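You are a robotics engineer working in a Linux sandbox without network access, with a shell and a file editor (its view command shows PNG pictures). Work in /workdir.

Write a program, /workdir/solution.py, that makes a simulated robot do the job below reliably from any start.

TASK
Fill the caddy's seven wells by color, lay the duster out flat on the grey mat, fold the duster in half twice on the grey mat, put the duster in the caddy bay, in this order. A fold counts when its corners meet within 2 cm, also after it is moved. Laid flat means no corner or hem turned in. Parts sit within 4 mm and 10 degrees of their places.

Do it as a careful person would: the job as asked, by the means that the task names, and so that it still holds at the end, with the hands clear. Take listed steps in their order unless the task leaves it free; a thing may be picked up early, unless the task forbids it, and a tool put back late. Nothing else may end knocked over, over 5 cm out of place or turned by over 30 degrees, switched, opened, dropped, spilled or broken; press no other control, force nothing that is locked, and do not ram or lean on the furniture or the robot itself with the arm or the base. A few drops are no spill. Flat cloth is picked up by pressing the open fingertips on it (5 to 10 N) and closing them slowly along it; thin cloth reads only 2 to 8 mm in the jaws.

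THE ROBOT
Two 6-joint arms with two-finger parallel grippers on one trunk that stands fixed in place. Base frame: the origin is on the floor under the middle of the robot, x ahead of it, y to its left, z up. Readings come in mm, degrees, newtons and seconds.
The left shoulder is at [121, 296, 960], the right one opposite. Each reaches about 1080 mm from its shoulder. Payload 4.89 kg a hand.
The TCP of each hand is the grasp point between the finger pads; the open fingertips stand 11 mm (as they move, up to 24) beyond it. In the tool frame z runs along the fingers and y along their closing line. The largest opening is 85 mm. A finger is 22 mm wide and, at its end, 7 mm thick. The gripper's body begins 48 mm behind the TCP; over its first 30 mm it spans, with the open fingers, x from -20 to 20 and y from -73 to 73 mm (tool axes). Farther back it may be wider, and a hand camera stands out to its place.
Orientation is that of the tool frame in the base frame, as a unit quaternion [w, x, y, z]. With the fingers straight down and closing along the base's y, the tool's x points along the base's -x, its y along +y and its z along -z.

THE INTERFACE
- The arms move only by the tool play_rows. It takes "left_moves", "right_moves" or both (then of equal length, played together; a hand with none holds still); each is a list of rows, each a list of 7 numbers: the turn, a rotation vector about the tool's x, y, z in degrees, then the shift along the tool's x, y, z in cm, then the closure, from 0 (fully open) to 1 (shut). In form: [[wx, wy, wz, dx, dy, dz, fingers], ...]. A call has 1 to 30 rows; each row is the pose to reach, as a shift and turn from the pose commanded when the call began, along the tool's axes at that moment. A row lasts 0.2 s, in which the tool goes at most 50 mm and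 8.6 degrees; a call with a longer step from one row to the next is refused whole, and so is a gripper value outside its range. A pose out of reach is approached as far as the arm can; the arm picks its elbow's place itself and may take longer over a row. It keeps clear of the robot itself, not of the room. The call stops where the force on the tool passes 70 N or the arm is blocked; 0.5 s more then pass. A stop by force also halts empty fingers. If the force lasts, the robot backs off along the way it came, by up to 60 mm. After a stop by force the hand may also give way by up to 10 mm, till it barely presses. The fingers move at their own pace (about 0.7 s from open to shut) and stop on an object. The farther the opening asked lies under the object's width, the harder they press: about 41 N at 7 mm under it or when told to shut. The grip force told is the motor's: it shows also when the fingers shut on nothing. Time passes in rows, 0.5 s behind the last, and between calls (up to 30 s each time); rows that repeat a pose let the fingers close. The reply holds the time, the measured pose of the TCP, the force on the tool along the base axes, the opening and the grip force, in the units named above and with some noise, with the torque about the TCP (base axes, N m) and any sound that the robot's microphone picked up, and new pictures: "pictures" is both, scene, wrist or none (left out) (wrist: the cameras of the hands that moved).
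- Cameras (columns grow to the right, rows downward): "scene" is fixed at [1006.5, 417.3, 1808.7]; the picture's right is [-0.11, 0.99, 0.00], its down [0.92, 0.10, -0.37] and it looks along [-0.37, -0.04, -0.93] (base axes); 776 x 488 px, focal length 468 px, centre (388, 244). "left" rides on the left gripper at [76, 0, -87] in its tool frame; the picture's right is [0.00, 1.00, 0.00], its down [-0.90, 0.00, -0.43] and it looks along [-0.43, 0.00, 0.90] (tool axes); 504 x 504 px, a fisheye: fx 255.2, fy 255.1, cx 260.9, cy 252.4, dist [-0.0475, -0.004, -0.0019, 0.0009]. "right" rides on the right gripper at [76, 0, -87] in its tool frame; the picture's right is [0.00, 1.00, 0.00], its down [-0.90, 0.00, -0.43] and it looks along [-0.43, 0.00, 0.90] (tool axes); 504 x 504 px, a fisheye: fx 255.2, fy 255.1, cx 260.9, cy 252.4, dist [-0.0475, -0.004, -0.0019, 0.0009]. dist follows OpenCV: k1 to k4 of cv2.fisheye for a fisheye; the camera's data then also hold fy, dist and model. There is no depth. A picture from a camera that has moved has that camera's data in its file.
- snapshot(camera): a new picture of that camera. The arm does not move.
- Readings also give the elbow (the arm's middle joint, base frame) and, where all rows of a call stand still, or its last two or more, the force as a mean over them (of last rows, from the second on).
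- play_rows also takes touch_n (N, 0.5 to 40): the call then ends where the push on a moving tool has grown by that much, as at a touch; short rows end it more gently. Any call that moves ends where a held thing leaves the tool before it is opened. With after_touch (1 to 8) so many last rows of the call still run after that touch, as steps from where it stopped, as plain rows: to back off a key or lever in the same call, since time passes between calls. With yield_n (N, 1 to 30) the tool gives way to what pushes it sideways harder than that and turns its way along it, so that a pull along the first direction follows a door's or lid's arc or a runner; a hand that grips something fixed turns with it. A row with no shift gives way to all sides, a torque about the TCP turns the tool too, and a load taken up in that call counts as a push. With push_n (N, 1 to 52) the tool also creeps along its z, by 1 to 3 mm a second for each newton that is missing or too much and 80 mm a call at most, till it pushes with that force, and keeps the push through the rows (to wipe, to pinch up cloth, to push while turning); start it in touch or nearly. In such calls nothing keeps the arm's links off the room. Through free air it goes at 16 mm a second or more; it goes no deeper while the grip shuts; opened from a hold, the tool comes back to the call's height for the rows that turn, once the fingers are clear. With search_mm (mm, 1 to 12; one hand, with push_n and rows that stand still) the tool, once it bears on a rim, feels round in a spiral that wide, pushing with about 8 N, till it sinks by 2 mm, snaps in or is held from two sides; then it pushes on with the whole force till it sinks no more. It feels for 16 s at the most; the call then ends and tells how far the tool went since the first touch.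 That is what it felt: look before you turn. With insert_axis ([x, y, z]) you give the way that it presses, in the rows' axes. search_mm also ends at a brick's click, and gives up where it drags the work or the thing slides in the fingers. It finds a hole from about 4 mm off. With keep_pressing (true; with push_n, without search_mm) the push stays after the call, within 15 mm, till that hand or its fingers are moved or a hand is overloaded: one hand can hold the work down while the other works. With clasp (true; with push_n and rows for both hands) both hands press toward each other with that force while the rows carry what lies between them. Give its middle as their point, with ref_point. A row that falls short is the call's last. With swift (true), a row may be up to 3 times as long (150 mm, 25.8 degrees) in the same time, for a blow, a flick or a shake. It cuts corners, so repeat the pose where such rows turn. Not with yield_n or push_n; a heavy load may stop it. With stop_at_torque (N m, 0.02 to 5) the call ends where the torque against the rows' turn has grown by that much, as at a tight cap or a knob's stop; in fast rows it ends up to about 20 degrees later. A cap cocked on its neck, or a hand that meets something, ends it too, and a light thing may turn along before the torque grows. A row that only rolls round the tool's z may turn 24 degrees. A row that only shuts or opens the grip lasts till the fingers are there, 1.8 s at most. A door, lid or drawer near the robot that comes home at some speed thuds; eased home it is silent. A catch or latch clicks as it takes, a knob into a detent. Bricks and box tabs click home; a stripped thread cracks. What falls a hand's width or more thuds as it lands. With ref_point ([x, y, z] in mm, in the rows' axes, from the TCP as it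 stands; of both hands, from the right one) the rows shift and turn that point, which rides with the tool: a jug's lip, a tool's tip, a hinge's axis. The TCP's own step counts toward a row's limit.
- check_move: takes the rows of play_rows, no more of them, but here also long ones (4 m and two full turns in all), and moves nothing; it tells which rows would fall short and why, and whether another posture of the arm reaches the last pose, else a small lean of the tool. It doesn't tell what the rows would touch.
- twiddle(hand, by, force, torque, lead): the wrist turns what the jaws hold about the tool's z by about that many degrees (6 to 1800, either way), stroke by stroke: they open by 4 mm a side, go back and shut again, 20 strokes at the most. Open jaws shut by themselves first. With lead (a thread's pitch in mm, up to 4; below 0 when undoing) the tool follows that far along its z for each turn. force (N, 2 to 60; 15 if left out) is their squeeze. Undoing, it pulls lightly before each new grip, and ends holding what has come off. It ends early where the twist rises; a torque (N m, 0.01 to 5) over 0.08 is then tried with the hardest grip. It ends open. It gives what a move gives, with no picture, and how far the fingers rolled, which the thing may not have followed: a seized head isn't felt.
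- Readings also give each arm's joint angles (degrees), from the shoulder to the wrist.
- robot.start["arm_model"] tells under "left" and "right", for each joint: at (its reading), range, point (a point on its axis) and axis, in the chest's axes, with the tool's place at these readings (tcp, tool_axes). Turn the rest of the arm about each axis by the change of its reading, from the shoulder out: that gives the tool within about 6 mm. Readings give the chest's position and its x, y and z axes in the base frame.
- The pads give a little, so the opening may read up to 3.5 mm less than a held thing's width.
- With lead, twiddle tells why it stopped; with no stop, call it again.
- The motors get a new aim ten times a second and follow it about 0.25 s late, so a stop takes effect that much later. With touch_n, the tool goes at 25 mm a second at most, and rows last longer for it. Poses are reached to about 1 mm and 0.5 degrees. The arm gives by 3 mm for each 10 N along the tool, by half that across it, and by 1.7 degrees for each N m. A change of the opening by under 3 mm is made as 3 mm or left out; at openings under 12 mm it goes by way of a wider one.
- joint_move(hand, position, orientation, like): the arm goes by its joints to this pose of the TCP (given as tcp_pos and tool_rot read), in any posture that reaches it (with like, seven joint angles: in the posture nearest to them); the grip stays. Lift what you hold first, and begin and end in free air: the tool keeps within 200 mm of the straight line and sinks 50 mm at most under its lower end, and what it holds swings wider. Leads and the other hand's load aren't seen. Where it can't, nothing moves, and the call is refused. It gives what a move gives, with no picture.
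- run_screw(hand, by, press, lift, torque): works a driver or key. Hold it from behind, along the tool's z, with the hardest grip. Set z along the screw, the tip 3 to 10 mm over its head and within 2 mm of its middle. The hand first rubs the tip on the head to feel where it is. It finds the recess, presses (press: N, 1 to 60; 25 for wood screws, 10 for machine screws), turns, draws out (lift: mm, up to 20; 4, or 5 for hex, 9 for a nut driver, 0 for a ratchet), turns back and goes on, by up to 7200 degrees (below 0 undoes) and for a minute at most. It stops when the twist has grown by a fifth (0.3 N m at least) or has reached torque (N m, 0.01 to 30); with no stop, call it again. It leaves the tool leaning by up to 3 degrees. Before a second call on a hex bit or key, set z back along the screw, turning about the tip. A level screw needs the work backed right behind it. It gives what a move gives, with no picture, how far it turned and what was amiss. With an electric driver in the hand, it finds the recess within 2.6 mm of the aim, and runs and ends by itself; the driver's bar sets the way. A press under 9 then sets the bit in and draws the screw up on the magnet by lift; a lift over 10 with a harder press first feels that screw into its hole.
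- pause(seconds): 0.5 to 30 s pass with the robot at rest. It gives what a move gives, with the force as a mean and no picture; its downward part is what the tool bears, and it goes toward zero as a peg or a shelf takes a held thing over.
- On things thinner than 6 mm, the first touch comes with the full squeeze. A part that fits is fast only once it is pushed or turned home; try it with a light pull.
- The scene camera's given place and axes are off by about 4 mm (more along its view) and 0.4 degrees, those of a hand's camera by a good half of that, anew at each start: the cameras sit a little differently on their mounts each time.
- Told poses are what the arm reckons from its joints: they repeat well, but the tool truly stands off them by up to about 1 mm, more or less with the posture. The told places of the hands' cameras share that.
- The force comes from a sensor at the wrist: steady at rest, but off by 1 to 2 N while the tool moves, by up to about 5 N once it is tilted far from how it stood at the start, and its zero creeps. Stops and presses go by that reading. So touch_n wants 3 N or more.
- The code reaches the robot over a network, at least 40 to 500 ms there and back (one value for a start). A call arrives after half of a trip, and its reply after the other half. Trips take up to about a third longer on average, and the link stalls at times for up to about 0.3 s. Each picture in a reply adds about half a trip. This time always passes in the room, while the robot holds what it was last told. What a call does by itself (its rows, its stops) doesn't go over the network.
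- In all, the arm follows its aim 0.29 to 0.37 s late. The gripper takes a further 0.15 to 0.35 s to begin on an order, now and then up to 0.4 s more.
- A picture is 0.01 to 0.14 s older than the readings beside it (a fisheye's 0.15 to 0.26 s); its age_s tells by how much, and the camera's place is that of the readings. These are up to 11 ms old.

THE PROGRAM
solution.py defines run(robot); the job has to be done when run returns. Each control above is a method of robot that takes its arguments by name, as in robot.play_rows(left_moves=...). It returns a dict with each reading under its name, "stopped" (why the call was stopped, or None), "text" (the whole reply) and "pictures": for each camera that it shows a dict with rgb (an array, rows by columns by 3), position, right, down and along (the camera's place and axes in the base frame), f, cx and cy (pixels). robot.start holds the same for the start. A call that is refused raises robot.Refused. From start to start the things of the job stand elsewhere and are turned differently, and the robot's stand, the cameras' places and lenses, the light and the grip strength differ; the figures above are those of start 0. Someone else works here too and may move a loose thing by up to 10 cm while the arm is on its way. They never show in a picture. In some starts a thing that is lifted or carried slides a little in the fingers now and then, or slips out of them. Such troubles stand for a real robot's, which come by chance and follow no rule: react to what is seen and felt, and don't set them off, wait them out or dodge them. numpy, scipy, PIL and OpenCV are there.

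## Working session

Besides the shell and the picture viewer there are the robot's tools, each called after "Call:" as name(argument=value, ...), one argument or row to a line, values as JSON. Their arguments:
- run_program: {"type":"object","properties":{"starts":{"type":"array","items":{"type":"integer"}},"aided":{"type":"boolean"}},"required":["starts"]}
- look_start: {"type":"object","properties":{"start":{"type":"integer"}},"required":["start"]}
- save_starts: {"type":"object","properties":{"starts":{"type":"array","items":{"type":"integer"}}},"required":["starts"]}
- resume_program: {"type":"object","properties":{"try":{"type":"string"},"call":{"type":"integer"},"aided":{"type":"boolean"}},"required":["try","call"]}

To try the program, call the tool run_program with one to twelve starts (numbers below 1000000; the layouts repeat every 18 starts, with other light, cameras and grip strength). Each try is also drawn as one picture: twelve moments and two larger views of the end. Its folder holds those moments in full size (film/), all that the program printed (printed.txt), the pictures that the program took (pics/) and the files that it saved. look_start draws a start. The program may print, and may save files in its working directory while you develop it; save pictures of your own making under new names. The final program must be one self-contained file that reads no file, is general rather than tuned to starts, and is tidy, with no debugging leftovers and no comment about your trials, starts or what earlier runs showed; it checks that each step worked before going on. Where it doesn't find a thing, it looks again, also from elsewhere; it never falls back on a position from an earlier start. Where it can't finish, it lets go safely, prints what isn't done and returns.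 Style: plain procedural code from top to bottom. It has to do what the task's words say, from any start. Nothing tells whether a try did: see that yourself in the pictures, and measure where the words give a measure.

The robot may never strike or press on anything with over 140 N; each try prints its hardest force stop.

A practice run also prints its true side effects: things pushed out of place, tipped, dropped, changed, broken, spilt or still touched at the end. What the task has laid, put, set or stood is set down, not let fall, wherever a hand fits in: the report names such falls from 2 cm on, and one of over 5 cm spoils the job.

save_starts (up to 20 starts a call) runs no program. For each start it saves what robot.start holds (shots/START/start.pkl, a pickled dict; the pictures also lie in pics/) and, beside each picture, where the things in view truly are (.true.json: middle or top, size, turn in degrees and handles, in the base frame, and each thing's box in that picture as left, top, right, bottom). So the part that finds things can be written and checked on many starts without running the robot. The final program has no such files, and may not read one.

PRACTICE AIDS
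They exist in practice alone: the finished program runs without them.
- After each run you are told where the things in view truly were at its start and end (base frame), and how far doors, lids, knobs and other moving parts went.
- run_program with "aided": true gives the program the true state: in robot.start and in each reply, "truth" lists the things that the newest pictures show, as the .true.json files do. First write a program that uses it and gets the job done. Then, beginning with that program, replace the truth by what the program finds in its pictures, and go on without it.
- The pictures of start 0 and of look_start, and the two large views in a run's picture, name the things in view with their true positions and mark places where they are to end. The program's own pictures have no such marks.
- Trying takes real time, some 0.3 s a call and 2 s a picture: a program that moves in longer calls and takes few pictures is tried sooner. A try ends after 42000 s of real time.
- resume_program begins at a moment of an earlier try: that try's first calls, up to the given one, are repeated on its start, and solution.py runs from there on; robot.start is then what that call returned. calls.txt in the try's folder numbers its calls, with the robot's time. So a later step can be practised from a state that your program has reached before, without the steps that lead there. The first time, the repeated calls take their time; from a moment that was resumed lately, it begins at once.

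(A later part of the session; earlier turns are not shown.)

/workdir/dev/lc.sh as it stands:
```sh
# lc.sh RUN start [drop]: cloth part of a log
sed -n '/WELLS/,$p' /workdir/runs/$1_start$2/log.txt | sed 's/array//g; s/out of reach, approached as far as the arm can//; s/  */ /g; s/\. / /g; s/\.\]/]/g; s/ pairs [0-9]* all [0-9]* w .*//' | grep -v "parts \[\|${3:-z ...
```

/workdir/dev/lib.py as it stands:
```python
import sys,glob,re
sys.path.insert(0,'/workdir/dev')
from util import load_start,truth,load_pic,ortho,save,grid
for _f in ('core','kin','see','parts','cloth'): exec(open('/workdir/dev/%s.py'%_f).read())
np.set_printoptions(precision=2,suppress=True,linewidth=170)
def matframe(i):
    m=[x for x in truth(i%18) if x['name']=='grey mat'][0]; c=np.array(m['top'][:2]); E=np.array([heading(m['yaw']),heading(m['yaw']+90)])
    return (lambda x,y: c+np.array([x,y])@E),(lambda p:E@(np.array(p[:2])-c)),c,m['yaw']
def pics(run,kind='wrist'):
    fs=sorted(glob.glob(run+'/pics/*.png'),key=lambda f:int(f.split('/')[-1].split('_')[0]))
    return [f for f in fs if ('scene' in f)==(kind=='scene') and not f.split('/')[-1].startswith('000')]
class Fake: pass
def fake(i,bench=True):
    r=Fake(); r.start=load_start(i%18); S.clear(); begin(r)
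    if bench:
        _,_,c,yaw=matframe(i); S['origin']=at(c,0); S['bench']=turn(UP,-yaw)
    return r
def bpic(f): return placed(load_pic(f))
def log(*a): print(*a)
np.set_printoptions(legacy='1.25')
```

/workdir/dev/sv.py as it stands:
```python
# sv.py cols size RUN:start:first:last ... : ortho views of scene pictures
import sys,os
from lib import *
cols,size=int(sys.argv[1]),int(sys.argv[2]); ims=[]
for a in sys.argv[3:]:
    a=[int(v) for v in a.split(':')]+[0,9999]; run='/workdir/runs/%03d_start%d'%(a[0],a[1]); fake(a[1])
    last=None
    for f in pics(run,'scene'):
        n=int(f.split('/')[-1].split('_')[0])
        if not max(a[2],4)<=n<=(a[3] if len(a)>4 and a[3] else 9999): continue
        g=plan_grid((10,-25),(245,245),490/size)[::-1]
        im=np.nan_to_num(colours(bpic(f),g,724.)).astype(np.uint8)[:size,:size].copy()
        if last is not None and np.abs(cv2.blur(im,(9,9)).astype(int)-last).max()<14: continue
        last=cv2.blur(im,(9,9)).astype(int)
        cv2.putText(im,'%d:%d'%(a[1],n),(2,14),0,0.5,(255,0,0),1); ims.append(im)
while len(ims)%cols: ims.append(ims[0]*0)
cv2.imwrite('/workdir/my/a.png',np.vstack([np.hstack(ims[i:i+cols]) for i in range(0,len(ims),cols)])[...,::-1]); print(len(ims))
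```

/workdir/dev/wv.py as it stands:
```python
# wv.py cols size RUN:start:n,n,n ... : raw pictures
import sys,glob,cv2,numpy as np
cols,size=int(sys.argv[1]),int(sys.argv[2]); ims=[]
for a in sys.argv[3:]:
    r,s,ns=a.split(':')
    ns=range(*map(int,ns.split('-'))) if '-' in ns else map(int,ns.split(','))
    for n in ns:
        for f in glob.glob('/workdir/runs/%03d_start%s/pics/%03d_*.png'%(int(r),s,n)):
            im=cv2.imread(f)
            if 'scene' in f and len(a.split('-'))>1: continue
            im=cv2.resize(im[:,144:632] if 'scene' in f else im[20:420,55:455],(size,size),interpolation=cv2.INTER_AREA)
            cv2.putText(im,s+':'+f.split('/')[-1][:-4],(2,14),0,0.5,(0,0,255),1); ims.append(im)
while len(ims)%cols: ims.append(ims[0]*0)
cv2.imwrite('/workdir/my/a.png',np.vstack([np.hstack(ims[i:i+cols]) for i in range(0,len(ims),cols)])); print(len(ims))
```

Call:
run_program(
  starts=[38,44,47,59,95,42],
  aided=true,
)

```text
start 38: the program ran to its end; ended at 509 s after 215 calls; force stops 0; side effects: none; picture: runs/103_start38/film.png
truly, at the start (base frame, mm): paint pot middle [976.0, 505.0, 746.0], turned -54.0 degrees; paint pot middle [882.0, 413.0, 746.0], turned -129.0 degrees; paint pot middle [1037.0, 422.0, 746.0], turned 6.0 degrees; wax stick middle [801.0, 396.0, 745.0], turned -110.0 degrees; wax stick middle [822.0, 462.0, 745.0], turned 156.0 degrees; wax stick middle [890.0, 506.0, 745.0], turned -163.0 degrees; wax stick middle [864.0, 334.0, 745.0], turned 61.0 degrees; duster middle [702.0, 249.0, 734.0], its own corners [[645.0, 282.0, 721.0], [618.0, 176.0, 721.0], [809.0, 311.0, 722.0], [704.0, 382.0, 722.0]], 36% lying open; grey mat top [582.0, 547.0, 722.0], turned -45.0 degrees; caddy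 bay top [862.0, 108.0, 726.0], turned -45.0 degrees
truly, at the end (base frame, mm): paint pot middle [976.0, 505.0, 746.0], turned -54.0 degrees; paint pot middle [882.0, 413.0, 746.0], turned -129.0 degrees; paint pot middle [1037.0, 422.0, 746.0], turned 6.0 degrees; wax stick middle [801.0, 396.0, 745.0], turned -110.0 degrees; wax stick middle [822.0, 462.0, 745.0], turned 156.0 degrees; wax stick middle [890.0, 506.0, 745.0], turned -163.0 degrees; wax stick middle [864.0, 334.0, 745.0], turned 61.0 degrees; duster middle [553.0, 518.0, 725.0], its own corners [[581.0, 321.0, 728.0], [354.0, 501.0, 741.0], [541.0, 713.0, 731.0], [719.0, 510.0, 723.0]], 87% lying open; grey mat top [582.0, 547.0, 722.0], turned -45.0 degrees; caddy bay top [862.0, 108.0, 726.0], turned -45.0 degrees; work shorts middle [310.0, 776.0, 746.0], its own corners (two of the hem, then the upper outer ends) [[384.0, 811.0, 721.0], [265.0, 680.0, 721.0], [314.0, 787.0, 741.0], [342.0, 773.0, 748.0]], the middle of its top edge [389.0, 798.0, 744.0], 21% lying open

start 44: the program ran to its end; ended at 924 s after 331 calls; force stops 0; side effects: none; picture: runs/103_start44/film.png
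truly, at the start (base frame, mm): paint pot middle [954.0, 484.0, 746.0], turned 107.0 degrees; paint pot middle [877.0, 432.0, 746.0], turned 144.0 degrees; paint pot middle [829.0, 476.0, 746.0], turned -65.0 degrees; wax stick middle [841.0, 364.0, 745.0], turned 125.0 degrees; wax stick middle [800.0, 432.0, 745.0], turned -42.0 degrees; wax stick middle [1023.0, 472.0, 745.0], turned 164.0 degrees; wax stick middle [812.0, 393.0, 745.0], turned -44.0 degrees; duster middle [708.0, 234.0, 736.0], its own corners [[627.0, 238.0, 721.0], [631.0, 159.0, 721.0], [794.0, 302.0, 721.0], [736.0, 354.0, 722.0]], 32% lying open; grey mat top [582.0, 547.0, 722.0], turned -45.0 degrees; caddy bay top [862.0, 108.0, 726.0], turned -45.0 degrees; work shorts middle [310.0, 776.0, 746.0], its own corners (two of the hem, then the upper outer ends) [[384.0, 811.0, 721.0], [265.0, 680.0, 721.0], [314.0, 787.0, 741.0], [342.0, 773.0, 748.0]], the middle of its top edge [389.0, 798.0, 744.0], 21% lying open
truly, at the end (base frame, mm): paint pot middle [954.0, 484.0, 746.0], turned 107.0 degrees; paint pot middle [877.0, 432.0, 746.0], turned 144.0 degrees; paint pot middle [829.0, 476.0, 746.0], turned -65.0 degrees; wax stick middle [841.0, 364.0, 745.0], turned 125.0 degrees; wax stick middle [800.0, 432.0, 745.0], turned -42.0 degrees; wax stick middle [1023.0, 472.0, 745.0], turned 164.0 degrees; wax stick middle [812.0, 393.0, 745.0], turned -44.0 degrees; duster middle [604.0, 478.0, 726.0], its own corners [[450.0, 396.0, 723.0], [599.0, 324.0, 724.0], [790.0, 540.0, 741.0], [567.0, 646.0, 723.0]], 79% lying open; grey mat top [582.0, 547.0, 722.0], turned -45.0 degrees; caddy bay top [862.0, 108.0, 726.0], turned -45.0 degrees; folded work shorts middle [71.0, 1007.0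, 744.0], turned -44.0 degrees; folded work shorts middle [63.0, 1006.0, 728.0], turned -46.0 degrees

start 47: the program ran to its end; ended at 343 s after 133 calls; force stops 0; side effects: none; picture: runs/103_start47/film.png
truly, at the start (base frame, mm): paint pot middle [878.0, 428.0, 746.0], turned -40.0 degrees; paint pot middle [924.0, 493.0, 746.0], turned 109.0 degrees; paint pot middle [976.0, 416.0, 746.0], turned 28.0 degrees; wax stick middle [830.0, 451.0, 745.0], turned 123.0 degrees; wax stick middle [1029.0, 340.0, 745.0], turned 178.0 degrees; wax stick middle [796.0, 419.0, 745.0], turned 172.0 degrees; wax stick middle [864.0, 327.0, 745.0], turned -44.0 degrees; duster middle [693.0, 249.0, 733.0], its own corners [[626.0, 272.0, 721.0], [609.0, 181.0, 721.0], [793.0, 318.0, 722.0], [709.0, 378.0, 722.0]], 37% lying open; grey mat top [582.0, 547.0, 722.0], turned -45.0 degrees; caddy bay top [862.0, 108.0, 726.0], turned -45.0 degrees; work shorts middle [310.0, 776.0, 746.0], its own corners (two of the hem, then the upper outer ends) [[384.0, 811.0, 721.0], [265.0, 680.0, 721.0], [314.0, 787.0, 741.0], [342.0, 773.0, 748.0]], the middle of its top edge [389.0, 798.0, 744.0], 21% lying open
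truly, at the end (base frame, mm): paint pot middle [878.0, 428.0, 746.0], turned -40.0 degrees; paint pot middle [924.0, 493.0, 746.0], turned 109.0 degrees; paint pot middle [976.0, 416.0, 746.0], turned 28.0 degrees; wax stick middle [830.0, 451.0, 745.0], turned 123.0 degrees; wax stick middle [1029.0, 340.0, 745.0], turned 178.0 degrees; wax stick middle [796.0, 419.0, 745.0], turned 172.0 degrees; wax stick middle [864.0, 327.0, 745.0], turned -44.0 degrees; duster middle [862.0, 109.0, 729.0], its own corners [[857.0, 211.0, 727.0], [857.0, 209.0, 728.0], [851.0, 209.0, 728.0], [866.0, 203.0, 732.0]], 26% lying open; grey mat top [582.0, 547.0, 722.0], turned -45.0 degrees; caddy bay top [862.0, 108.0, 726.0], turned -45.0 degrees; folded work shorts middle [71.0, 1007.0, 744.0], turned -44.0 degrees; folded work shorts middle [63.0, 1006.0, 728.0], turned -46.0 degrees; work shorts middle [310.0, 776.0, 746.0], its own corners (two of the hem, then the upper outer ends) [[384.0, 811.0, 721.0], [265.0, 680.0, 721.0], [314.0, 787.0, 741.0], [342.0, 773.0, 748.0]], the middle of its top edge [389.0, 798.0, 744.0], 21% lying open

start 59: the program ran to its end; ended at 378 s after 144 calls; force stops 0; side effects: none; picture: runs/103_start59/film.png
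truly, at the start (base frame, mm): paint pot middle [936.0, 420.0, 746.0], turned 73.0 degrees; paint pot middle [863.0, 345.0, 746.0], turned -86.0 degrees; paint pot middle [847.0, 467.0, 746.0], turned -79.0 degrees; wax stick middle [1041.0, 483.0, 745.0], turned 9.0 degrees; wax stick middle [928.0, 497.0, 745.0], turned 20.0 degrees; wax stick middle [898.0, 585.0, 745.0], turned -138.0 degrees; wax stick middle [793.0, 375.0, 745.0], turned -44.0 degrees; duster middle [707.0, 240.0, 736.0], its own corners [[630.0, 251.0, 721.0], [630.0, 160.0, 721.0], [795.0, 314.0, 721.0], [693.0, 366.0, 722.0]], 36% lying open; grey mat top [582.0, 547.0, 722.0], turned -45.0 degrees; caddy bay top [862.0, 108.0, 726.0], turned -45.0 degrees; work shorts middle [310.0, 776.0, 746.0], its own corners (two of the hem, then the upper outer ends) [[384.0, 811.0, 721.0], [265.0, 680.0, 721.0], [314.0, 787.0, 741.0], [342.0, 773.0, 748.0]], the middle of its top edge [389.0, 798.0, 744.0], 21% lying open
truly, at the end (base frame, mm): paint pot middle [936.0, 420.0, 746.0], turned 73.0 degrees; paint pot middle [863.0, 345.0, 746.0], turned -86.0 degrees; paint pot middle [847.0, 467.0, 746.0], turned -79.0 degrees; wax stick middle [1041.0, 483.0, 745.0], turned 9.0 degrees; wax stick middle [928.0, 497.0, 745.0], turned 20.0 degrees; wax stick middle [898.0, 585.0, 745.0], turned -138.0 degrees; wax stick middle [793.0, 375.0, 745.0], turned -44.0 degrees; duster middle [516.0, 449.0, 726.0], its own corners [[647.0, 379.0, 723.0], [639.0, 397.0, 723.0], [517.0, 589.0, 723.0], [502.0, 593.0, 723.0]], 45% lying open; grey mat top [582.0, 547.0, 722.0], turned -45.0 degrees; caddy bay top [862.0, 108.0, 726.0], turned -45.0 degrees; folded work shorts middle [71.0, 1007.0, 744.0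], turned -44.0 degrees; folded work shorts middle [63.0, 1006.0, 728.0], turned -46.0 degrees; work shorts middle [310.0, 776.0, 746.0], its own corners (two of the hem, then the upper outer ends) [[384.0, 811.0, 721.0], [265.0, 680.0, 721.0], [314.0, 787.0, 741.0], [342.0, 773.0, 748.0]], the middle of its top edge [389.0, 798.0, 744.0], 21% lying open

start 95: the program ran to its end; ended at 557 s after 209 calls; force stops 0; side effects: none; picture: runs/103_start95/film.png
truly, at the start (base frame, mm): paint pot middle [936.0, 420.0, 746.0], turned 73.0 degrees; paint pot middle [863.0, 345.0, 746.0], turned -86.0 degrees; paint pot middle [847.0, 467.0, 746.0], turned -79.0 degrees; wax stick middle [1041.0, 483.0, 745.0], turned 9.0 degrees; wax stick middle [928.0, 497.0, 745.0], turned 20.0 degrees; wax stick middle [898.0, 585.0, 745.0], turned -138.0 degrees; wax stick middle [793.0, 375.0, 745.0], turned -44.0 degrees; duster middle [707.0, 240.0, 736.0], its own corners [[630.0, 251.0, 721.0], [630.0, 160.0, 721.0], [795.0, 314.0, 721.0], [693.0, 366.0, 722.0]], 36% lying open; grey mat top [582.0, 547.0, 722.0], turned -45.0 degrees; caddy bay top [862.0, 108.0, 726.0], turned -45.0 degrees; work shorts middle [310.0, 776.0, 746.0], its own corners (two of the hem, then the upper outer ends) [[384.0, 811.0, 721.0], [265.0, 680.0, 721.0], [314.0, 787.0, 741.0], [342.0, 773.0, 748.0]], the middle of its top edge [389.0, 798.0, 744.0], 21% lying open
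truly, at the end (base frame, mm): paint pot middle [936.0, 420.0, 746.0], turned 73.0 degrees; paint pot middle [863.0, 345.0, 746.0], turned -86.0 degrees; paint pot middle [847.0, 467.0, 746.0], turned -79.0 degrees; wax stick middle [1041.0, 483.0, 745.0], turned 9.0 degrees; wax stick middle [928.0, 497.0, 745.0], turned 20.0 degrees; wax stick middle [898.0, 585.0, 745.0], turned -138.0 degrees; wax stick middle [793.0, 375.0, 745.0], turned -44.0 degrees; duster middle [863.0, 113.0, 729.0], its own corners [[868.0, 207.0, 727.0], [861.0, 208.0, 727.0], [861.0, 213.0, 731.0], [858.0, 211.0, 732.0]], 24% lying open; grey mat top [582.0, 547.0, 722.0], turned -45.0 degrees; caddy bay top [862.0, 108.0, 726.0], turned -45.0 degrees; folded work shorts middle [71.0, 1007.0, 744.0], turned -44.0 degrees; folded work shorts middle [63.0, 1006.0, 728.0], turned -46.0 degrees; work shorts middle [310.0, 776.0, 746.0], its own corners (two of the hem, then the upper outer ends) [[384.0, 811.0, 721.0], [265.0, 680.0, 721.0], [314.0, 787.0, 741.0], [342.0, 773.0, 748.0]], the middle of its top edge [389.0, 798.0, 744.0], 21% lying open

start 42: the program ran to its end; ended at 339 s after 124 calls; force stops 0; side effects: none; picture: runs/103_start42/film.png
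truly, at the start (base frame, mm): paint pot middle [918.0, -287.0, 746.0], turned 0.0 degrees; paint pot middle [859.0, -245.0, 746.0], turned -91.0 degrees; paint pot middle [976.0, -399.0, 746.0], turned 124.0 degrees; wax stick middle [851.0, -353.0, 745.0], turned -121.0 degrees; wax stick middle [915.0, -385.0, 745.0], turned 36.0 degrees; wax stick middle [990.0, -343.0, 745.0], turned 77.0 degrees; wax stick middle [832.0, -303.0, 745.0], turned -73.0 degrees; duster middle [671.0, -317.0, 735.0], its own corners [[634.0, -251.0, 721.0], [564.0, -301.0, 721.0], [776.0, -351.0, 721.0], [789.0, -227.0, 722.0]], 37% lying open; grey mat top [798.0, -25.0, 722.0], turned -90.0 degrees; caddy bay top [686.0, -533.0, 726.0], turned -90.0 degrees; touch-up caddy middle [748.0, -533.0, 738.0], turned -90.0 degrees
truly, at the end (base frame, mm): paint pot middle [918.0, -287.0, 746.0], turned 0.0 degrees; paint pot middle [859.0, -245.0, 746.0], turned -91.0 degrees; paint pot middle [976.0, -399.0, 746.0], turned 124.0 degrees; wax stick middle [851.0, -353.0, 745.0], turned -121.0 degrees; wax stick middle [915.0, -385.0, 745.0], turned 36.0 degrees; wax stick middle [990.0, -343.0, 745.0], turned 77.0 degrees; wax stick middle [832.0, -303.0, 745.0], turned -73.0 degrees; duster middle [683.0, -534.0, 729.0], its own corners [[743.0, -464.0, 738.0], [752.0, -463.0, 727.0], [751.0, -457.0, 733.0], [742.0, -456.0, 731.0]], 27% lying open; grey mat top [798.0, -25.0, 722.0], turned -90.0 degrees; caddy bay top [686.0, -533.0, 726.0], turned -90.0 degrees; touch-up caddy middle [748.0, -533.0, 738.0], turned -90.0 degrees
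```

```bash
cd /workdir/dev; for s in 47 59 95; do echo == $s; sed -n '/ ruck /,$p' ../runs/103_start$s/log.txt | sed 's/array//g; s/out of reach, approached as far as the arm can//; s/  */ /g; s/\. / /g; s/\.\]/]/g' | head -22 | cut -c1-330; done; python3 sv.py 7 260 103:38:10 103:44:10 103:95:10:235 103:59:10:130 103:47:10:100
```

```text
== 47
 190 ruck [ 0.68 -186.16] [ 18.11 -42.42]
 197 slide from [-0.42 -1.56 6.4 ] [ 5.7 -143 1.7] [ 0 -0 -1] None [-21.3, 24.4, 0.0, 136.4, 160.6, 90.0, 17.0]
 200 slide to [-0.35 1.63 6.3 ] [ 3 -164.6 1.6] [ 0 0 -1] None
 201 slid span01 7 span32 13 [-284 33 -3] [-291 37 -13] w 85.3 30.5
 212 gathered [(22.0, 1.9)] 
 218 rucked span01 9 span32 13 [-250 28 -4] [-248 32 -12] w 50.0 30.5
 223 slide from [-0.99 -0.71 3 ] [ 6.1 -141.9 2 ] [ 0 0 -1] None [-21.3, 24.5, 0.0, 136.2, 160.6, 90.0, 16.9]
 226 slide to [-0.78 -1.63 3 ] [ 9.3 -119.3 1.9] [ 0 -0 -1] None
 227 back span01 8 span32 4 [-264 29 -2] [-251 29 -4] w 85.3 30.5
 250 close [146 264.8 145.1 287.1]
 250 fold 2 [ -0.62 -180.65] [ 18.28 -36.78]
 250 plan 0.0 {'right': 20.0, 'left': -12.0}
 263 taken span01 10 span32 6 [-219 18 0] [-223 24 -3] w 4.1 60.5
 272 taken span01 4 span32 8 [-214 18 -7] [-207 26 -8] w 4.1 3.5
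 276 TRUE hanging (-49,-45,49) (-54,-51,48) (-69,-52,41) (-91,-53,44) top 192.0 open 0.06 pairs 22 all 43 w 4.1 3.2
 294 TRUE survey (30,-37,1) (26,-42,1) (21,-47,1) (21,-51,8) top 15.0 open 0.27 pairs 8 all 17 w 30.0 30.0
 294 folded? 0.256 [-0.1 -0.1 3.2 6.7] [4.5 4.9 9.8 4.4] 5.4
 309 close [144.1 149.7 151.8 148.9]
 309 stow [[171.0, -190.0], [168.0, -46.0], [19.0, -41.0], [22.0, -193.0]] [ 508 -112] 0.0 True
 309 TRUE packet (30,-37,1) (26,-42,1) (21,-47,1) (21,-51,8) top 15.0 open 0.27 pairs 8 all 17 w 0.0 30.0
 325 TRUE scooped (30,-37,1) (26,-42,1) (21,-47,1) (23,-49,7) top 23.0 open 0.24 pairs 6 all 15 w 4.1 30.0
 342 TRUE survey (432,-43,5) (433,-45,6) (429,-49,6) (444,-42,10) top 24.0 open 0.26 pairs 13 all 16 w 25.7 30.0
== 59
 274 ruck [ -3.83 -189.13] [ 19.9 -47.49]
 282 slide from [-0.57 -0.99 6.5 ] [ 3.2 -146.7 0.9] [ 0 0 -1] None [-21.4, 24.3, 0.0, 137.1, 161.3, 90.1, 14.1]
 285 slide to [-0.85 -0.71 10.9 ] [ -0.8 -168.9 1.2] [-0 0 -1] None
 287 slid span01 18 span32 17 [-294 49 0] [-284 42 0] w 85.1 30.1
 296 gathered [(35.0, 1.6)] 
 303 rucked span01 16 span32 18 [-250 54 0] [-251 53 -1] w 49.7 30.1
 309 slide from [-0.85 -1.56 8.6 ] [ 4.3 -144.5 1.1] [ 0 0 -1] None [-21.4, 24.4, 0.0, 136.7, 161.0, 90.0, 14.5]
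 312 slide to [ 0.42 -0.42 3.4 ] [ 8.3 -122 1.2] [ 0 0 -1] None
 314 back span01 8 span32 17 [-250 55 0] [-263 61 0] w 85.1 30.1
 337 close [145.4 269.6 144.4 288.8]
 337 fold 2 [ -0.68 -189.05] [ 26.23 -47 ]
 337 plan 0.0 {'right': 20.0, 'left': -12.0}
 350 taken span01 7 span32 3 [-250 55 0] [-245 62 -1] w 9.5 60.5
 361 taken span01 20 span32 16 [-255 48 0] [-221 50 0] w 9.5 2.9
 377 TRUE survey (165,-73,1) (146,-66,1) (-76,-16,1) (-89,-24,1) top 25.0 open 0.45 pairs 19 all 258 w 30.1 29.5
 377 END 987.4334557056427
== 95
 397 ruck [ -3.28 -185.27] [ 18.32 -40.46]
 405 slide from [0.28 0.99 3.3 ] [ 3.1 -143.3 1.3] [-0.01 0 -1 ] None [-21.6, 24.4, 0.0, 137.0, 161.6, 90.1, 14.6]
 408 slide to [0.71 1.84 6 ] [ -0.5 -165.6 1.4] [-0.01 0 -1 ] None
 410 slid span01 2 span32 17 [-281 35 0] [-284 51 -10] w 85.2 30.0
 420 gathered [(1.0, 1.9)] 
 427 rucked span01 1 span32 17 [-248 32 1] [-245 47 -10] w 50.4 30.0
 433 slide from [-0.99 -1.41 5.5 ] [ 4.1 -141.3 1.5] [ 0 0 -1] None [-21.6, 24.5, 0.0, 136.4, 160.8, 90.1, 15.1]
 435 slide to [-0 -2.83 7.1 ] [ 7 -118.9 1.5] [ 0 0 -1] None
 437 back span01 3 span32 10 [-252 38 1] [-246 45 -9] w 84.7 30.0
 461 close [146.1 268 146.6 288 ]
 461 fold 2 [ -2.04 -180.13] [ 17.55 -35.43]
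 461 plan 0.0 {'right': 20.0, 'left': -12.0}
 473 taken span01 4 span32 3 [-218 45 -1] [-220 40 -8] w 4.1 60.0
 479 taken span01 2 span32 2 [-207 40 0] [-204 40 -9] w 4.1 3.1
 484 TRUE hanging (-71,-61,48) (-64,-56,51) (-73,-46,43) (-83,-49,44) top 192.0 open 0.07 pairs 10 all 20 w 4.1 3.1
 505 TRUE survey (36,-53,11) (32,-52,5) (24,-45,15) (23,-47,16) top 16.0 open 0.26 pairs 7 all 14 w 30.0 30.5
 505 folded? 0.248 [-6.2 -4.6 3.9 4.9] [1.6 1 5.2 2.3] 4.5
 521 close [143.5 153.2 152.1 149 ]
 521 stow [[171.0, -189.0], [172.0, -46.0], [19.0, -37.0], [22.0, -189.0]] [ 508 -112] 0.0 True
 521 TRUE packet (36,-53,11) (32,-52,5) (24,-45,15) (23,-47,16) top 16.0 open 0.26 pairs 7 all 14 w 0.0 30.5
 538 TRUE scooped (35,-48,7) (30,-49,0) (20,-42,10) (19,-45,11) top 21.0 open 0.24 pairs 9 all 17 w 4.3 30.5
 556 TRUE survey (443,-38,5) (437,-42,5) (433,-39,9) (433,-42,10) top 18.0 open 0.24 pairs 7 all 11 w 25.9 30.5
35
```

View /workdir/my/a.png

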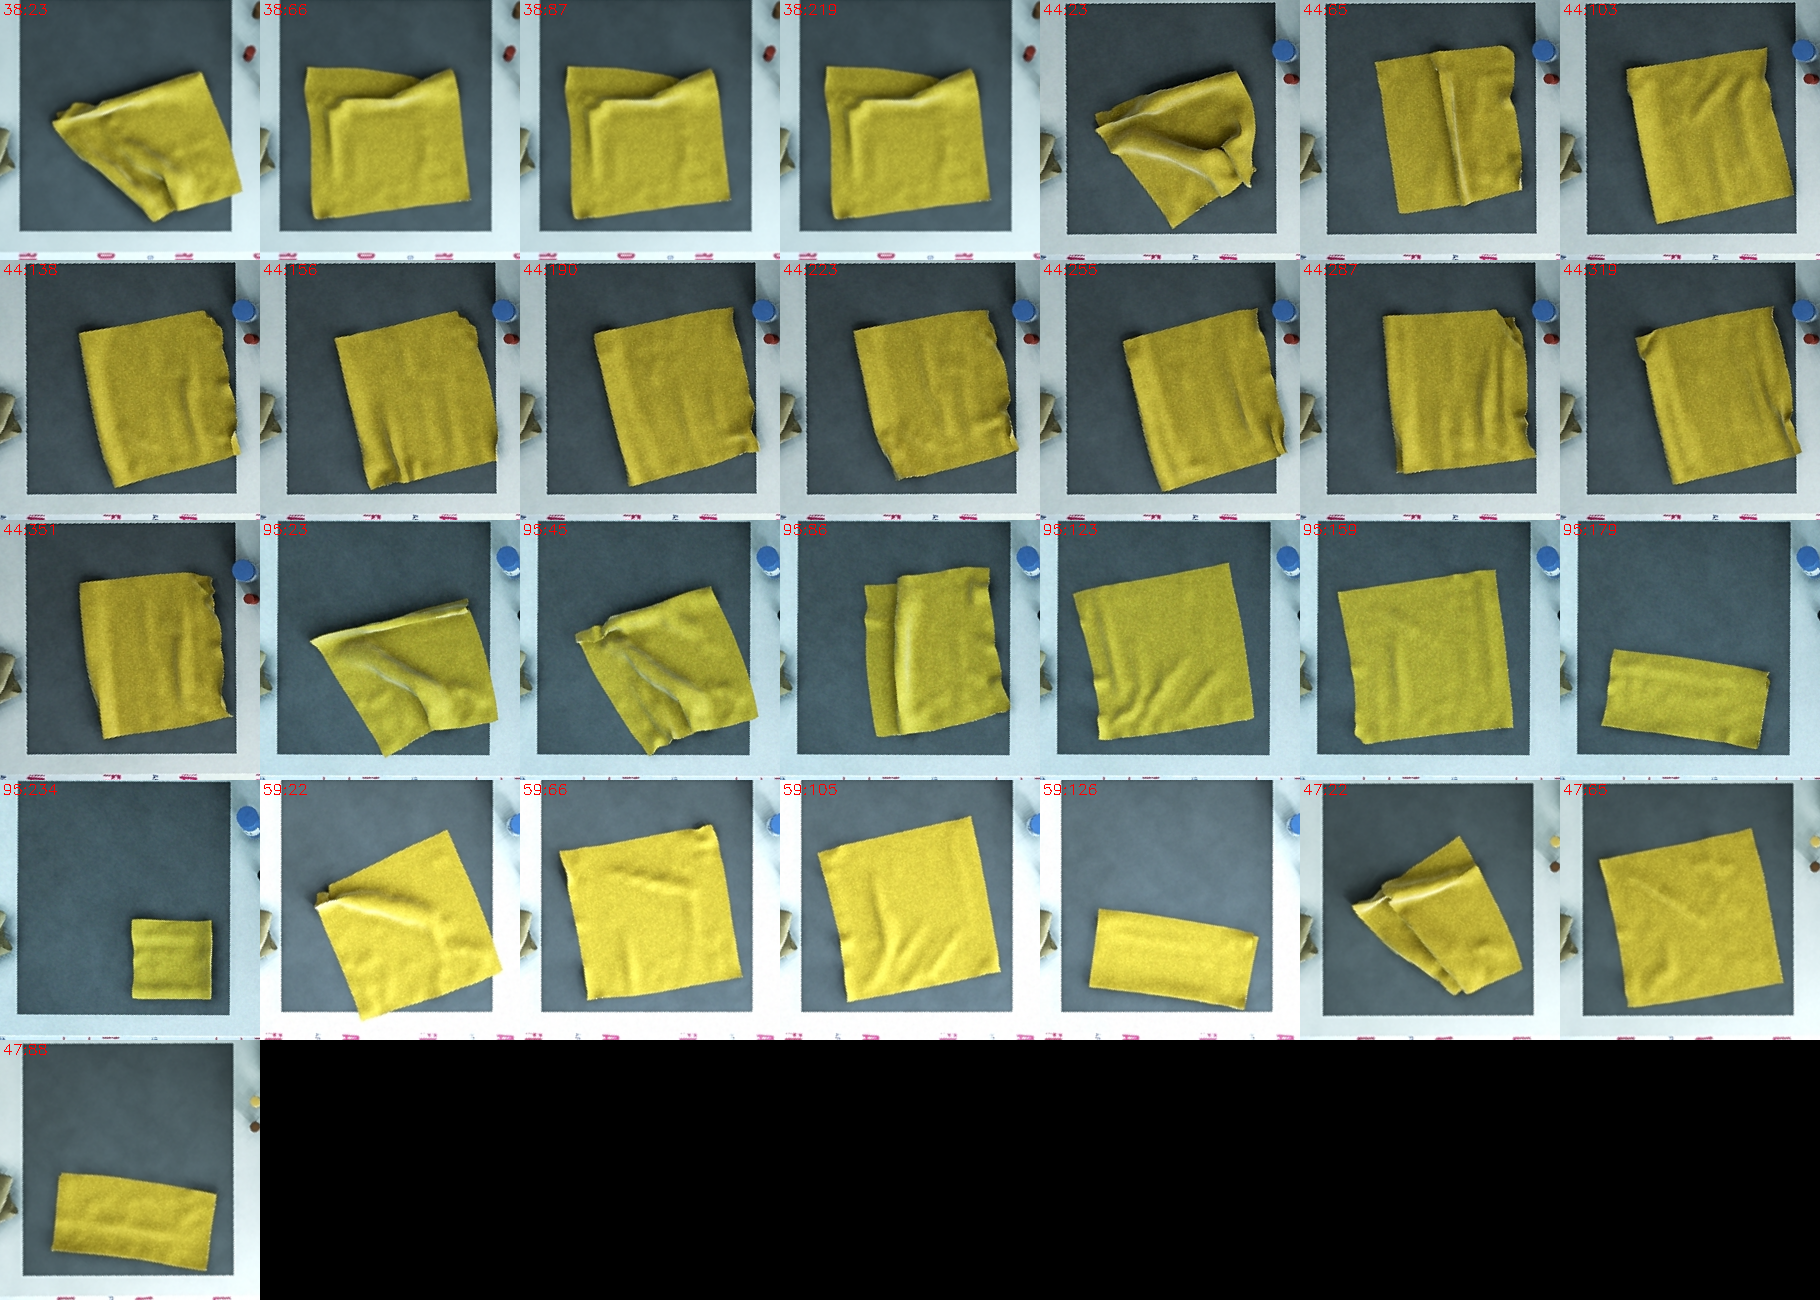

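```bash
cd /workdir/dev; for s in 38 44 95; do echo == $s; sh lc.sh 103 $s 'END\|WELLS' | sed 's/TRUE //' | head -$([ $s = 38 ] && echo 24 || echo 44); done
```

```text
== 38
 6 survey (232,-143,-1) (288,-237,-1) (327,-6,0) (203,-30,0) top 55.0 open 0.36
 6 drag [207.62 -28.98] -78.72071686178246
 14 corner left [207.62 -28.98] [-3.22 -5.79]
 24 gathered [(6.2, 2.1)] 
 40 survey (83,-152,1) (220,-145,-1) (147,35,4) (-130,3,1) top 30.0 open 0.69
 40 lay 6.0 [ 217 -138] [143 84] [-1 -0]
 49 corner left [142.73 84.27] [ 0.15 -1.89]
 54 corner right [ 217.34 -138.18] [ 4.94 -5.97]
 67 gathered [(8.3, 8.3), (6.8, 1.6)] 
 75 taut 223.0 8.3 1.3
 95 ironed [([3.0, 0.0, 4.0], 86.1), ([3.0, 1.0, 5.0], 85.5)] 
 108 ironed [([1.0, -2.0, 5.0], 85.3), ([2.0, -0.0, 5.0], 85.3)] 
 125 survey (159,-161,6) (-129,-194,19) (-145,87,9) (123,71,1) top 30.0 open 0.86
 125 lay 3.4 [-146 92] [-132 -188] [1 0]
 132 corner left [-146.43 92.43] [ 2.56 -3.09]
 137 SHORT [': row 13 (row 13: the arm would meet the other arm; short by 7.0 mm and 0.0 degrees)']
 138 corner right [-132.15 -188.42] [8.39 1.26]
 141 SHORT [' : row 1 (row 1: the arm would meet the other arm; short by 28.0 mm and 1.0 degrees)']
 151 gathered [(0.7, 0.0), (1.2, 0.0)] 
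 168 survey (159,-161,6) (-129,-194,19) (-144,88,9) (123,71,1) top 29.0 open 0.86
 168 lay 3.7 [-146 94] [-132 -189] [1 0]
 174 corner left [-146.2 93.66] [ 2.63 -3.46]
 178 SHORT [': row 13 (row 13: the arm would meet the other arm; short by 6.0 mm and 0.0 degrees)']
 180 corner right [-132.25 -188.54] [7.65 2.27]
== 44
 5 survey (250,-187,-1) (309,-240,-1) (323,-23,-1) (245,-28,0) top 49.0 open 0.32
 5 drag [254.88 -30.82] -96.83559615617322
 12 corner left [254.88 -30.82] [-11.04 -0.1 ]
 27 gathered [(6.5, 7.6)] 
 43 survey (4,-210,1) (158,-129,17) (132,45,3) (-143,10,2) top 40.0 open 0.67
 43 lay 5.1 [-130 6] [ 15 -208] [1 0]
 51 corner left [-130.21 6.29] [-12.22 3.63]
 56 corner right [ 14.93 -207.93] [-7.92 0.92]
 71 gathered [(40.1, 2.1), (7.7, 2.1)] 
 80 taut 259.0 2.1 2.1
 98 ironed [([-2.0, -1.0, 5.0], 85.7), ([0.0, -0.0, 5.0], 86.1)] 
 110 ironed [([-3.0, -2.0, 5.0], 85.7), ([-2.0, -2.0, 6.0], 85.7)] 
 127 survey (171,-136,14) (-60,-179,1) (-105,107,4) (153,132,2) top 25.0 open 0.83
 127 lay 2.3 [-93 103] [ -46 -180] [1 0]
 135 corner left [-93.2 102.95] [-11.45 5.14]
 141 corner right [ -46.17 -180.32] [-9.74 0.95]
 156 gathered [(6.7, 2.1), (7.5, 6.3)] 
 165 taut 263.0 2.1 1.7
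 183 ironed [([-2.0, -2.0, 6.0], 86.1), ([-3.0, -2.0, 6.0], 86.1)] 
 196 ironed [([-3.0, -1.0, 5.0], 85.7), ([-3.0, -2.0, 6.0], 86.1)] 
 212 survey (-40,-190,1) (198,-144,11) (146,135,3) (-112,74,1) top 29.0 open 0.88
 212 lay 3.0 [-109 90] [ -53 -199] [1 0]
 218 corner left [-108.81 90.4 ] [-8.47 10.18]
 224 corner right [ -53.4 -199.11] [-4.78 7.07]
 238 gathered [(7.4, 2.1), (6.7, 6.7)] 
 247 taut 262.0 2.1 2.1
 267 ironed [([-2.0, -2.0, 7.0], 85.7), ([-2.0, -2.0, 5.0], 86.1)] 
 280 ironed [([-4.0, -1.0, 7.0], 86.1), ([-4.0, -1.0, 6.0], 86.1)] 
 297 survey (199,-144,17) (-14,-197,1) (-76,86,1) (160,113,15) top 21.0 open 0.87
 297 lay 2.5 [-86 84] [ -17 -207] [1 0]
 304 corner left [-86.03 83.57] [-8.11 9.77]
 310 corner right [ -16.61 -206.91] [-9.23 5.49]
 321 gathered [(4.5, 0.0), (6.1, 1.7)] 
 338 survey (203,-155,14) (-25,-202,1) (-78,79,1) (146,114,15) top 15.0 open 0.88
 338 lay 4.2 [-95 73] [ -26 -210] [1 0]
 344 corner left [-94.57 73.18] [-8.88 8.7 ]
 351 corner right [ -25.82 -210.23] [-7.02 4.81]
 366 gathered [(8.5, 2.3), (6.0, 2.1)] 
 375 taut 262.0 2.1 2.1
 393 ironed [([-2.0, -0.0, 4.0], 86.1), ([-2.0, -3.0, 6.0], 85.7)] 
 405 ironed [([-2.0, -2.0, 5.0], 85.7), ([-3.0, -2.0, 4.0], 85.7)] 
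 423 survey (-29,-202,1) (207,-139,13) (158,136,1) (-81,71,1) top 23.0 open 0.87
 423 lay 5.4 [-96 80] [ -28 -204] [1 0]
 430 corner left [-95.79 80.33] [-8.41 10.02]
== 95
 5 survey (243,-175,-1) (308,-240,-1) (315,-14,-1) (206,-49,0) top 57.0 open 0.36
 5 drag [206.32 -53.79] -70.43588784481538
 13 corner left [206.32 -53.79] [-0.18 1.27]
 23 gathered [(7.3, 1.9)] 
 39 survey (4,-226,0) (216,-154,0) (158,75,1) (-122,-10,1) top 37.0 open 0.72
 39 lay 5.9 [-132 -10] [ 1 -224] [1 0]
 46 corner left [-132.16 -10.05] [ 8.25 -4.9 ]
 53 corner right [ 1 -224.26] [ 8.04 -2.12]
 62 gathered [(4.0, 0.0), (7.3, 1.9)] 
 64 SHORT stopped in row 4 (left hand): the held thing left the tool; the comman []
 77 survey (11,-223,0) (217,-148,0) (136,69,1) (-128,5,1) top 34.0 open 0.76
 77 lay 5.3 [-130 3] [ 7 -221] [1 0]
 83 corner left [-129.57 2.74] [ 2.92 -0.48]
 90 corner right [ 6.57 -220.8 ] [10.43 -2.46]
 103 gathered [(7.7, 8.4), (6.2, 6.7)] 
 112 taut 260.0 2.4 1.9
 129 ironed [([-2.0, -1.0, 4.0], 85.7), ([-3.0, -1.0, 5.0], 85.9)] 
 142 ironed [([-4.0, -2.0, 6.0], 85.9), ([-3.0, -1.0, 5.0], 85.9)] 
 159 survey (204,-134,9) (-49,-185,1) (-71,98,4) (161,132,1) top 33.0 open 0.81
 159 lay 3.7 [ 196 -134] [157 128] [-1 -0]
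 167 corner left [157.24 128.33] [3.04 0.33]
 173 corner right [ 196.31 -133.64] [ 9.87 -0.75]
 186 gathered [(8.5, 2.9), (7.3, 4.1)] 
 195 taut 261.0 2.4 1.9
 213 ironed [([1.0, -1.0, 4.0], 85.9), ([4.0, 1.0, 6.0], 85.7)] 
 226 ironed [([3.0, -1.0, 6.0], 85.9), ([4.0, 0.0, 5.0], 85.7)] 
 243 survey (-115,-193,9) (170,-149,1) (122,141,1) (-170,81,1) top 15.0 open 0.98
 243 flat? 0.958 [298 297 286 286] [7.6 3.2 2.8 1.1] 4.5
 243 lay 2.6 [ 165 -151] [118 138] [-1 -0]
 251 corner left [118.25 138.21] [ 3.87 -1.11]
 256 corner right [ 165.04 -150.99] [ 6.94 -2.58]
 266 gathered [(6.7, 1.9), (8.3, 1.9)] 
 276 taut 262.0 1.9 1.9
 294 ironed [([1.0, 0.0, 4.0], 85.7), ([4.0, -1.0, 6.0], 86.9)] 
 306 ironed [([3.0, -1.0, 7.0], 85.7), ([5.0, -2.0, 5.0], 86.9)] 
 322 survey (169,-168,1) (-113,-190,1) (-158,83,5) (135,128,1) top 11.0 open 0.98
 322 flat? 0.97 [298 297 288 289] [3.5 4.5 0.2 2.3] 2.5
 333 close [297.5 295.3 287.7 288.7]
 333 fold 1 [-11.48 105.34] [ 26.32 -184.83]
 333 flat (169,-168,1) (-113,-190,1) (-158,83,5) (135,128,1) top 11.0 open 0.98
 333 plan 0.0 None
 355 gathered [(9.2, 1.9), (7.6, 4.1)] 
 379 survey (163,-67,11) (154,-76,9) (-129,-25,1) (-129,-23,1) top 13.0 open 0.51
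 379 folded? 0.49 [-3.8 -1 -4.2 3.6] [1.6 8.2 6.1 1.1] 5.0
```

```bash
cd /workdir/dev; ls ../runs/103_start59/pics | grep png | tail -12 | tr '\n' ' '; ls ../runs/103_start47/pics | grep png | tail -18 | tr '\n' ' '; python3 wv.py 4 420 103:59:128-999 103:47:90-146
```

```text
073_right.png 105_scene.png 108_left.png 126_scene.png 130_left.png 139_left.png 148_left.png 155_left.png 161_left.png 168_left.png 171_right.png 179_scene.png 022_scene.png 026_left.png 029_right.png 065_scene.png 068_left.png 088_scene.png 092_left.png 102_left.png 111_left.png 118_left.png 124_left.png 131_left.png 135_right.png 137_right.png 146_scene.png 149_left.png 157_left.png 164_scene.png 16
```

View /workdir/my/a.png

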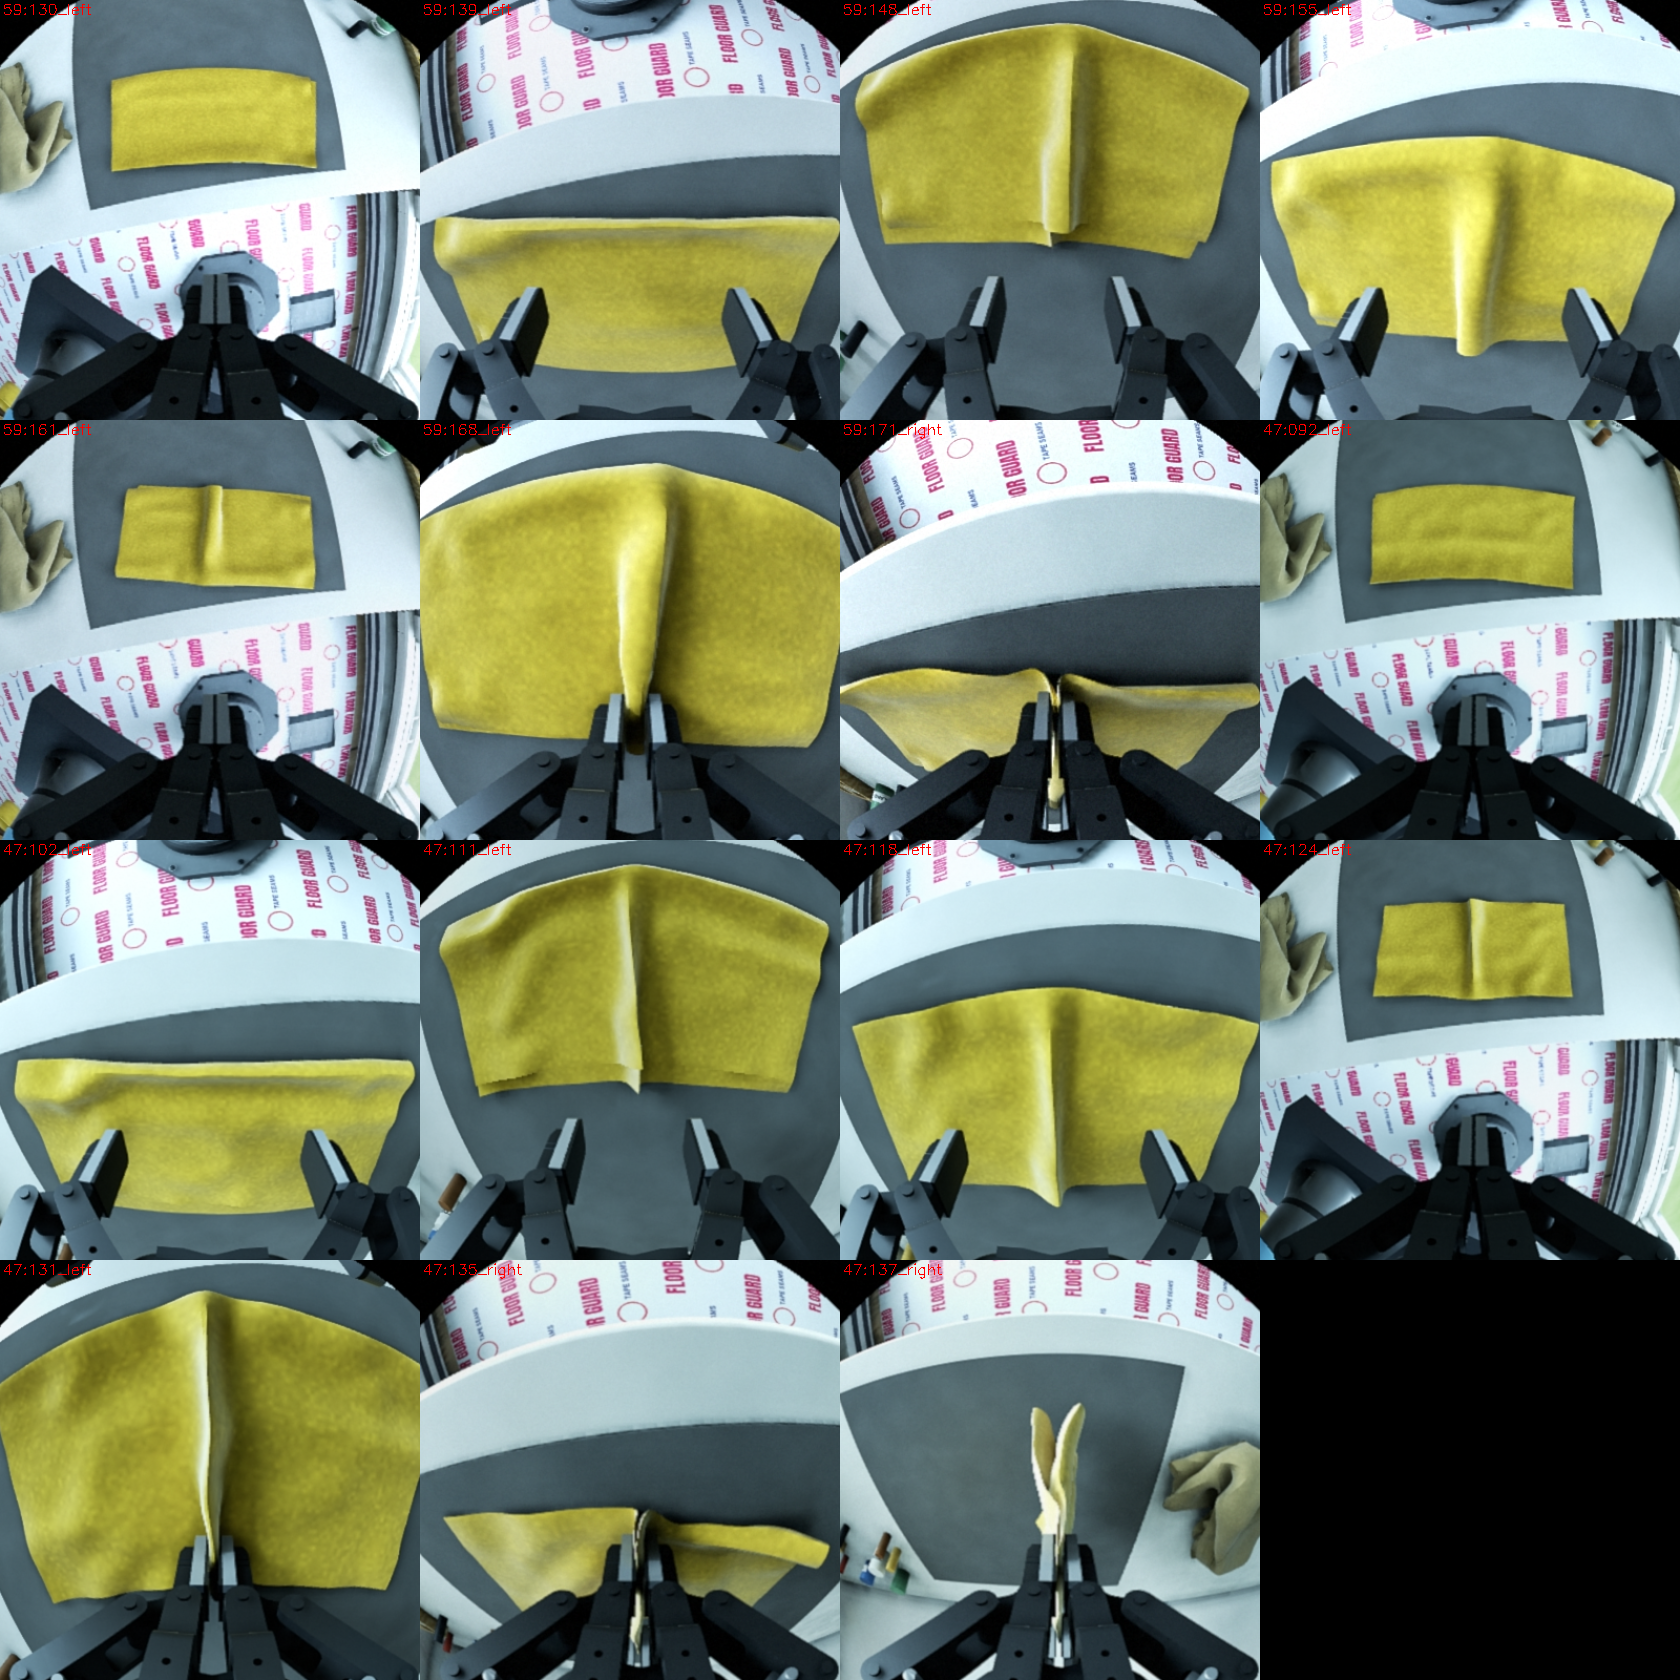

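```bash
cd /workdir/dev; ls ../runs/096_start38/pics | grep png | sed -n '38,62p' | tr '\n' ' '; python3 - <<'EOF'
import cv2,numpy as np,glob
ims=[]
for f in ['096_start47/pics/244_left.png','096_start47/pics/253_left.png','096_start47/pics/261_left.png','103_start47/pics/102_left.png']:
    im=cv2.imread('/workdir/runs/'+f)[100:400,80:440].astype(np.float32)
    g=im[...,1]; hp=g-cv2.GaussianBlur(g,(0,0),6)
    ims.append(np.vstack([im,np.dstack([np.clip(128+hp*12,0,255)]*3)]).astype(np.uint8))
cv2.imwrite('/workdir/my/a.png',np.hstack(ims))
EOF
```

```text
248_scene.png 261_scene.png 271_scene.png 274_left.png 277_right.png 296_scene.png 299_left.png 315_scene.png 319_left.png 327_left.png 336_left.png 342_left.png 348_left.png 354_left.png 361_scene.png 362_scene.png 365_left.png 368_right.png 386_scene.png 389_left.png 399_scene.png 402_left.png 405_right.png 423_scene.png 426_left.png 
```

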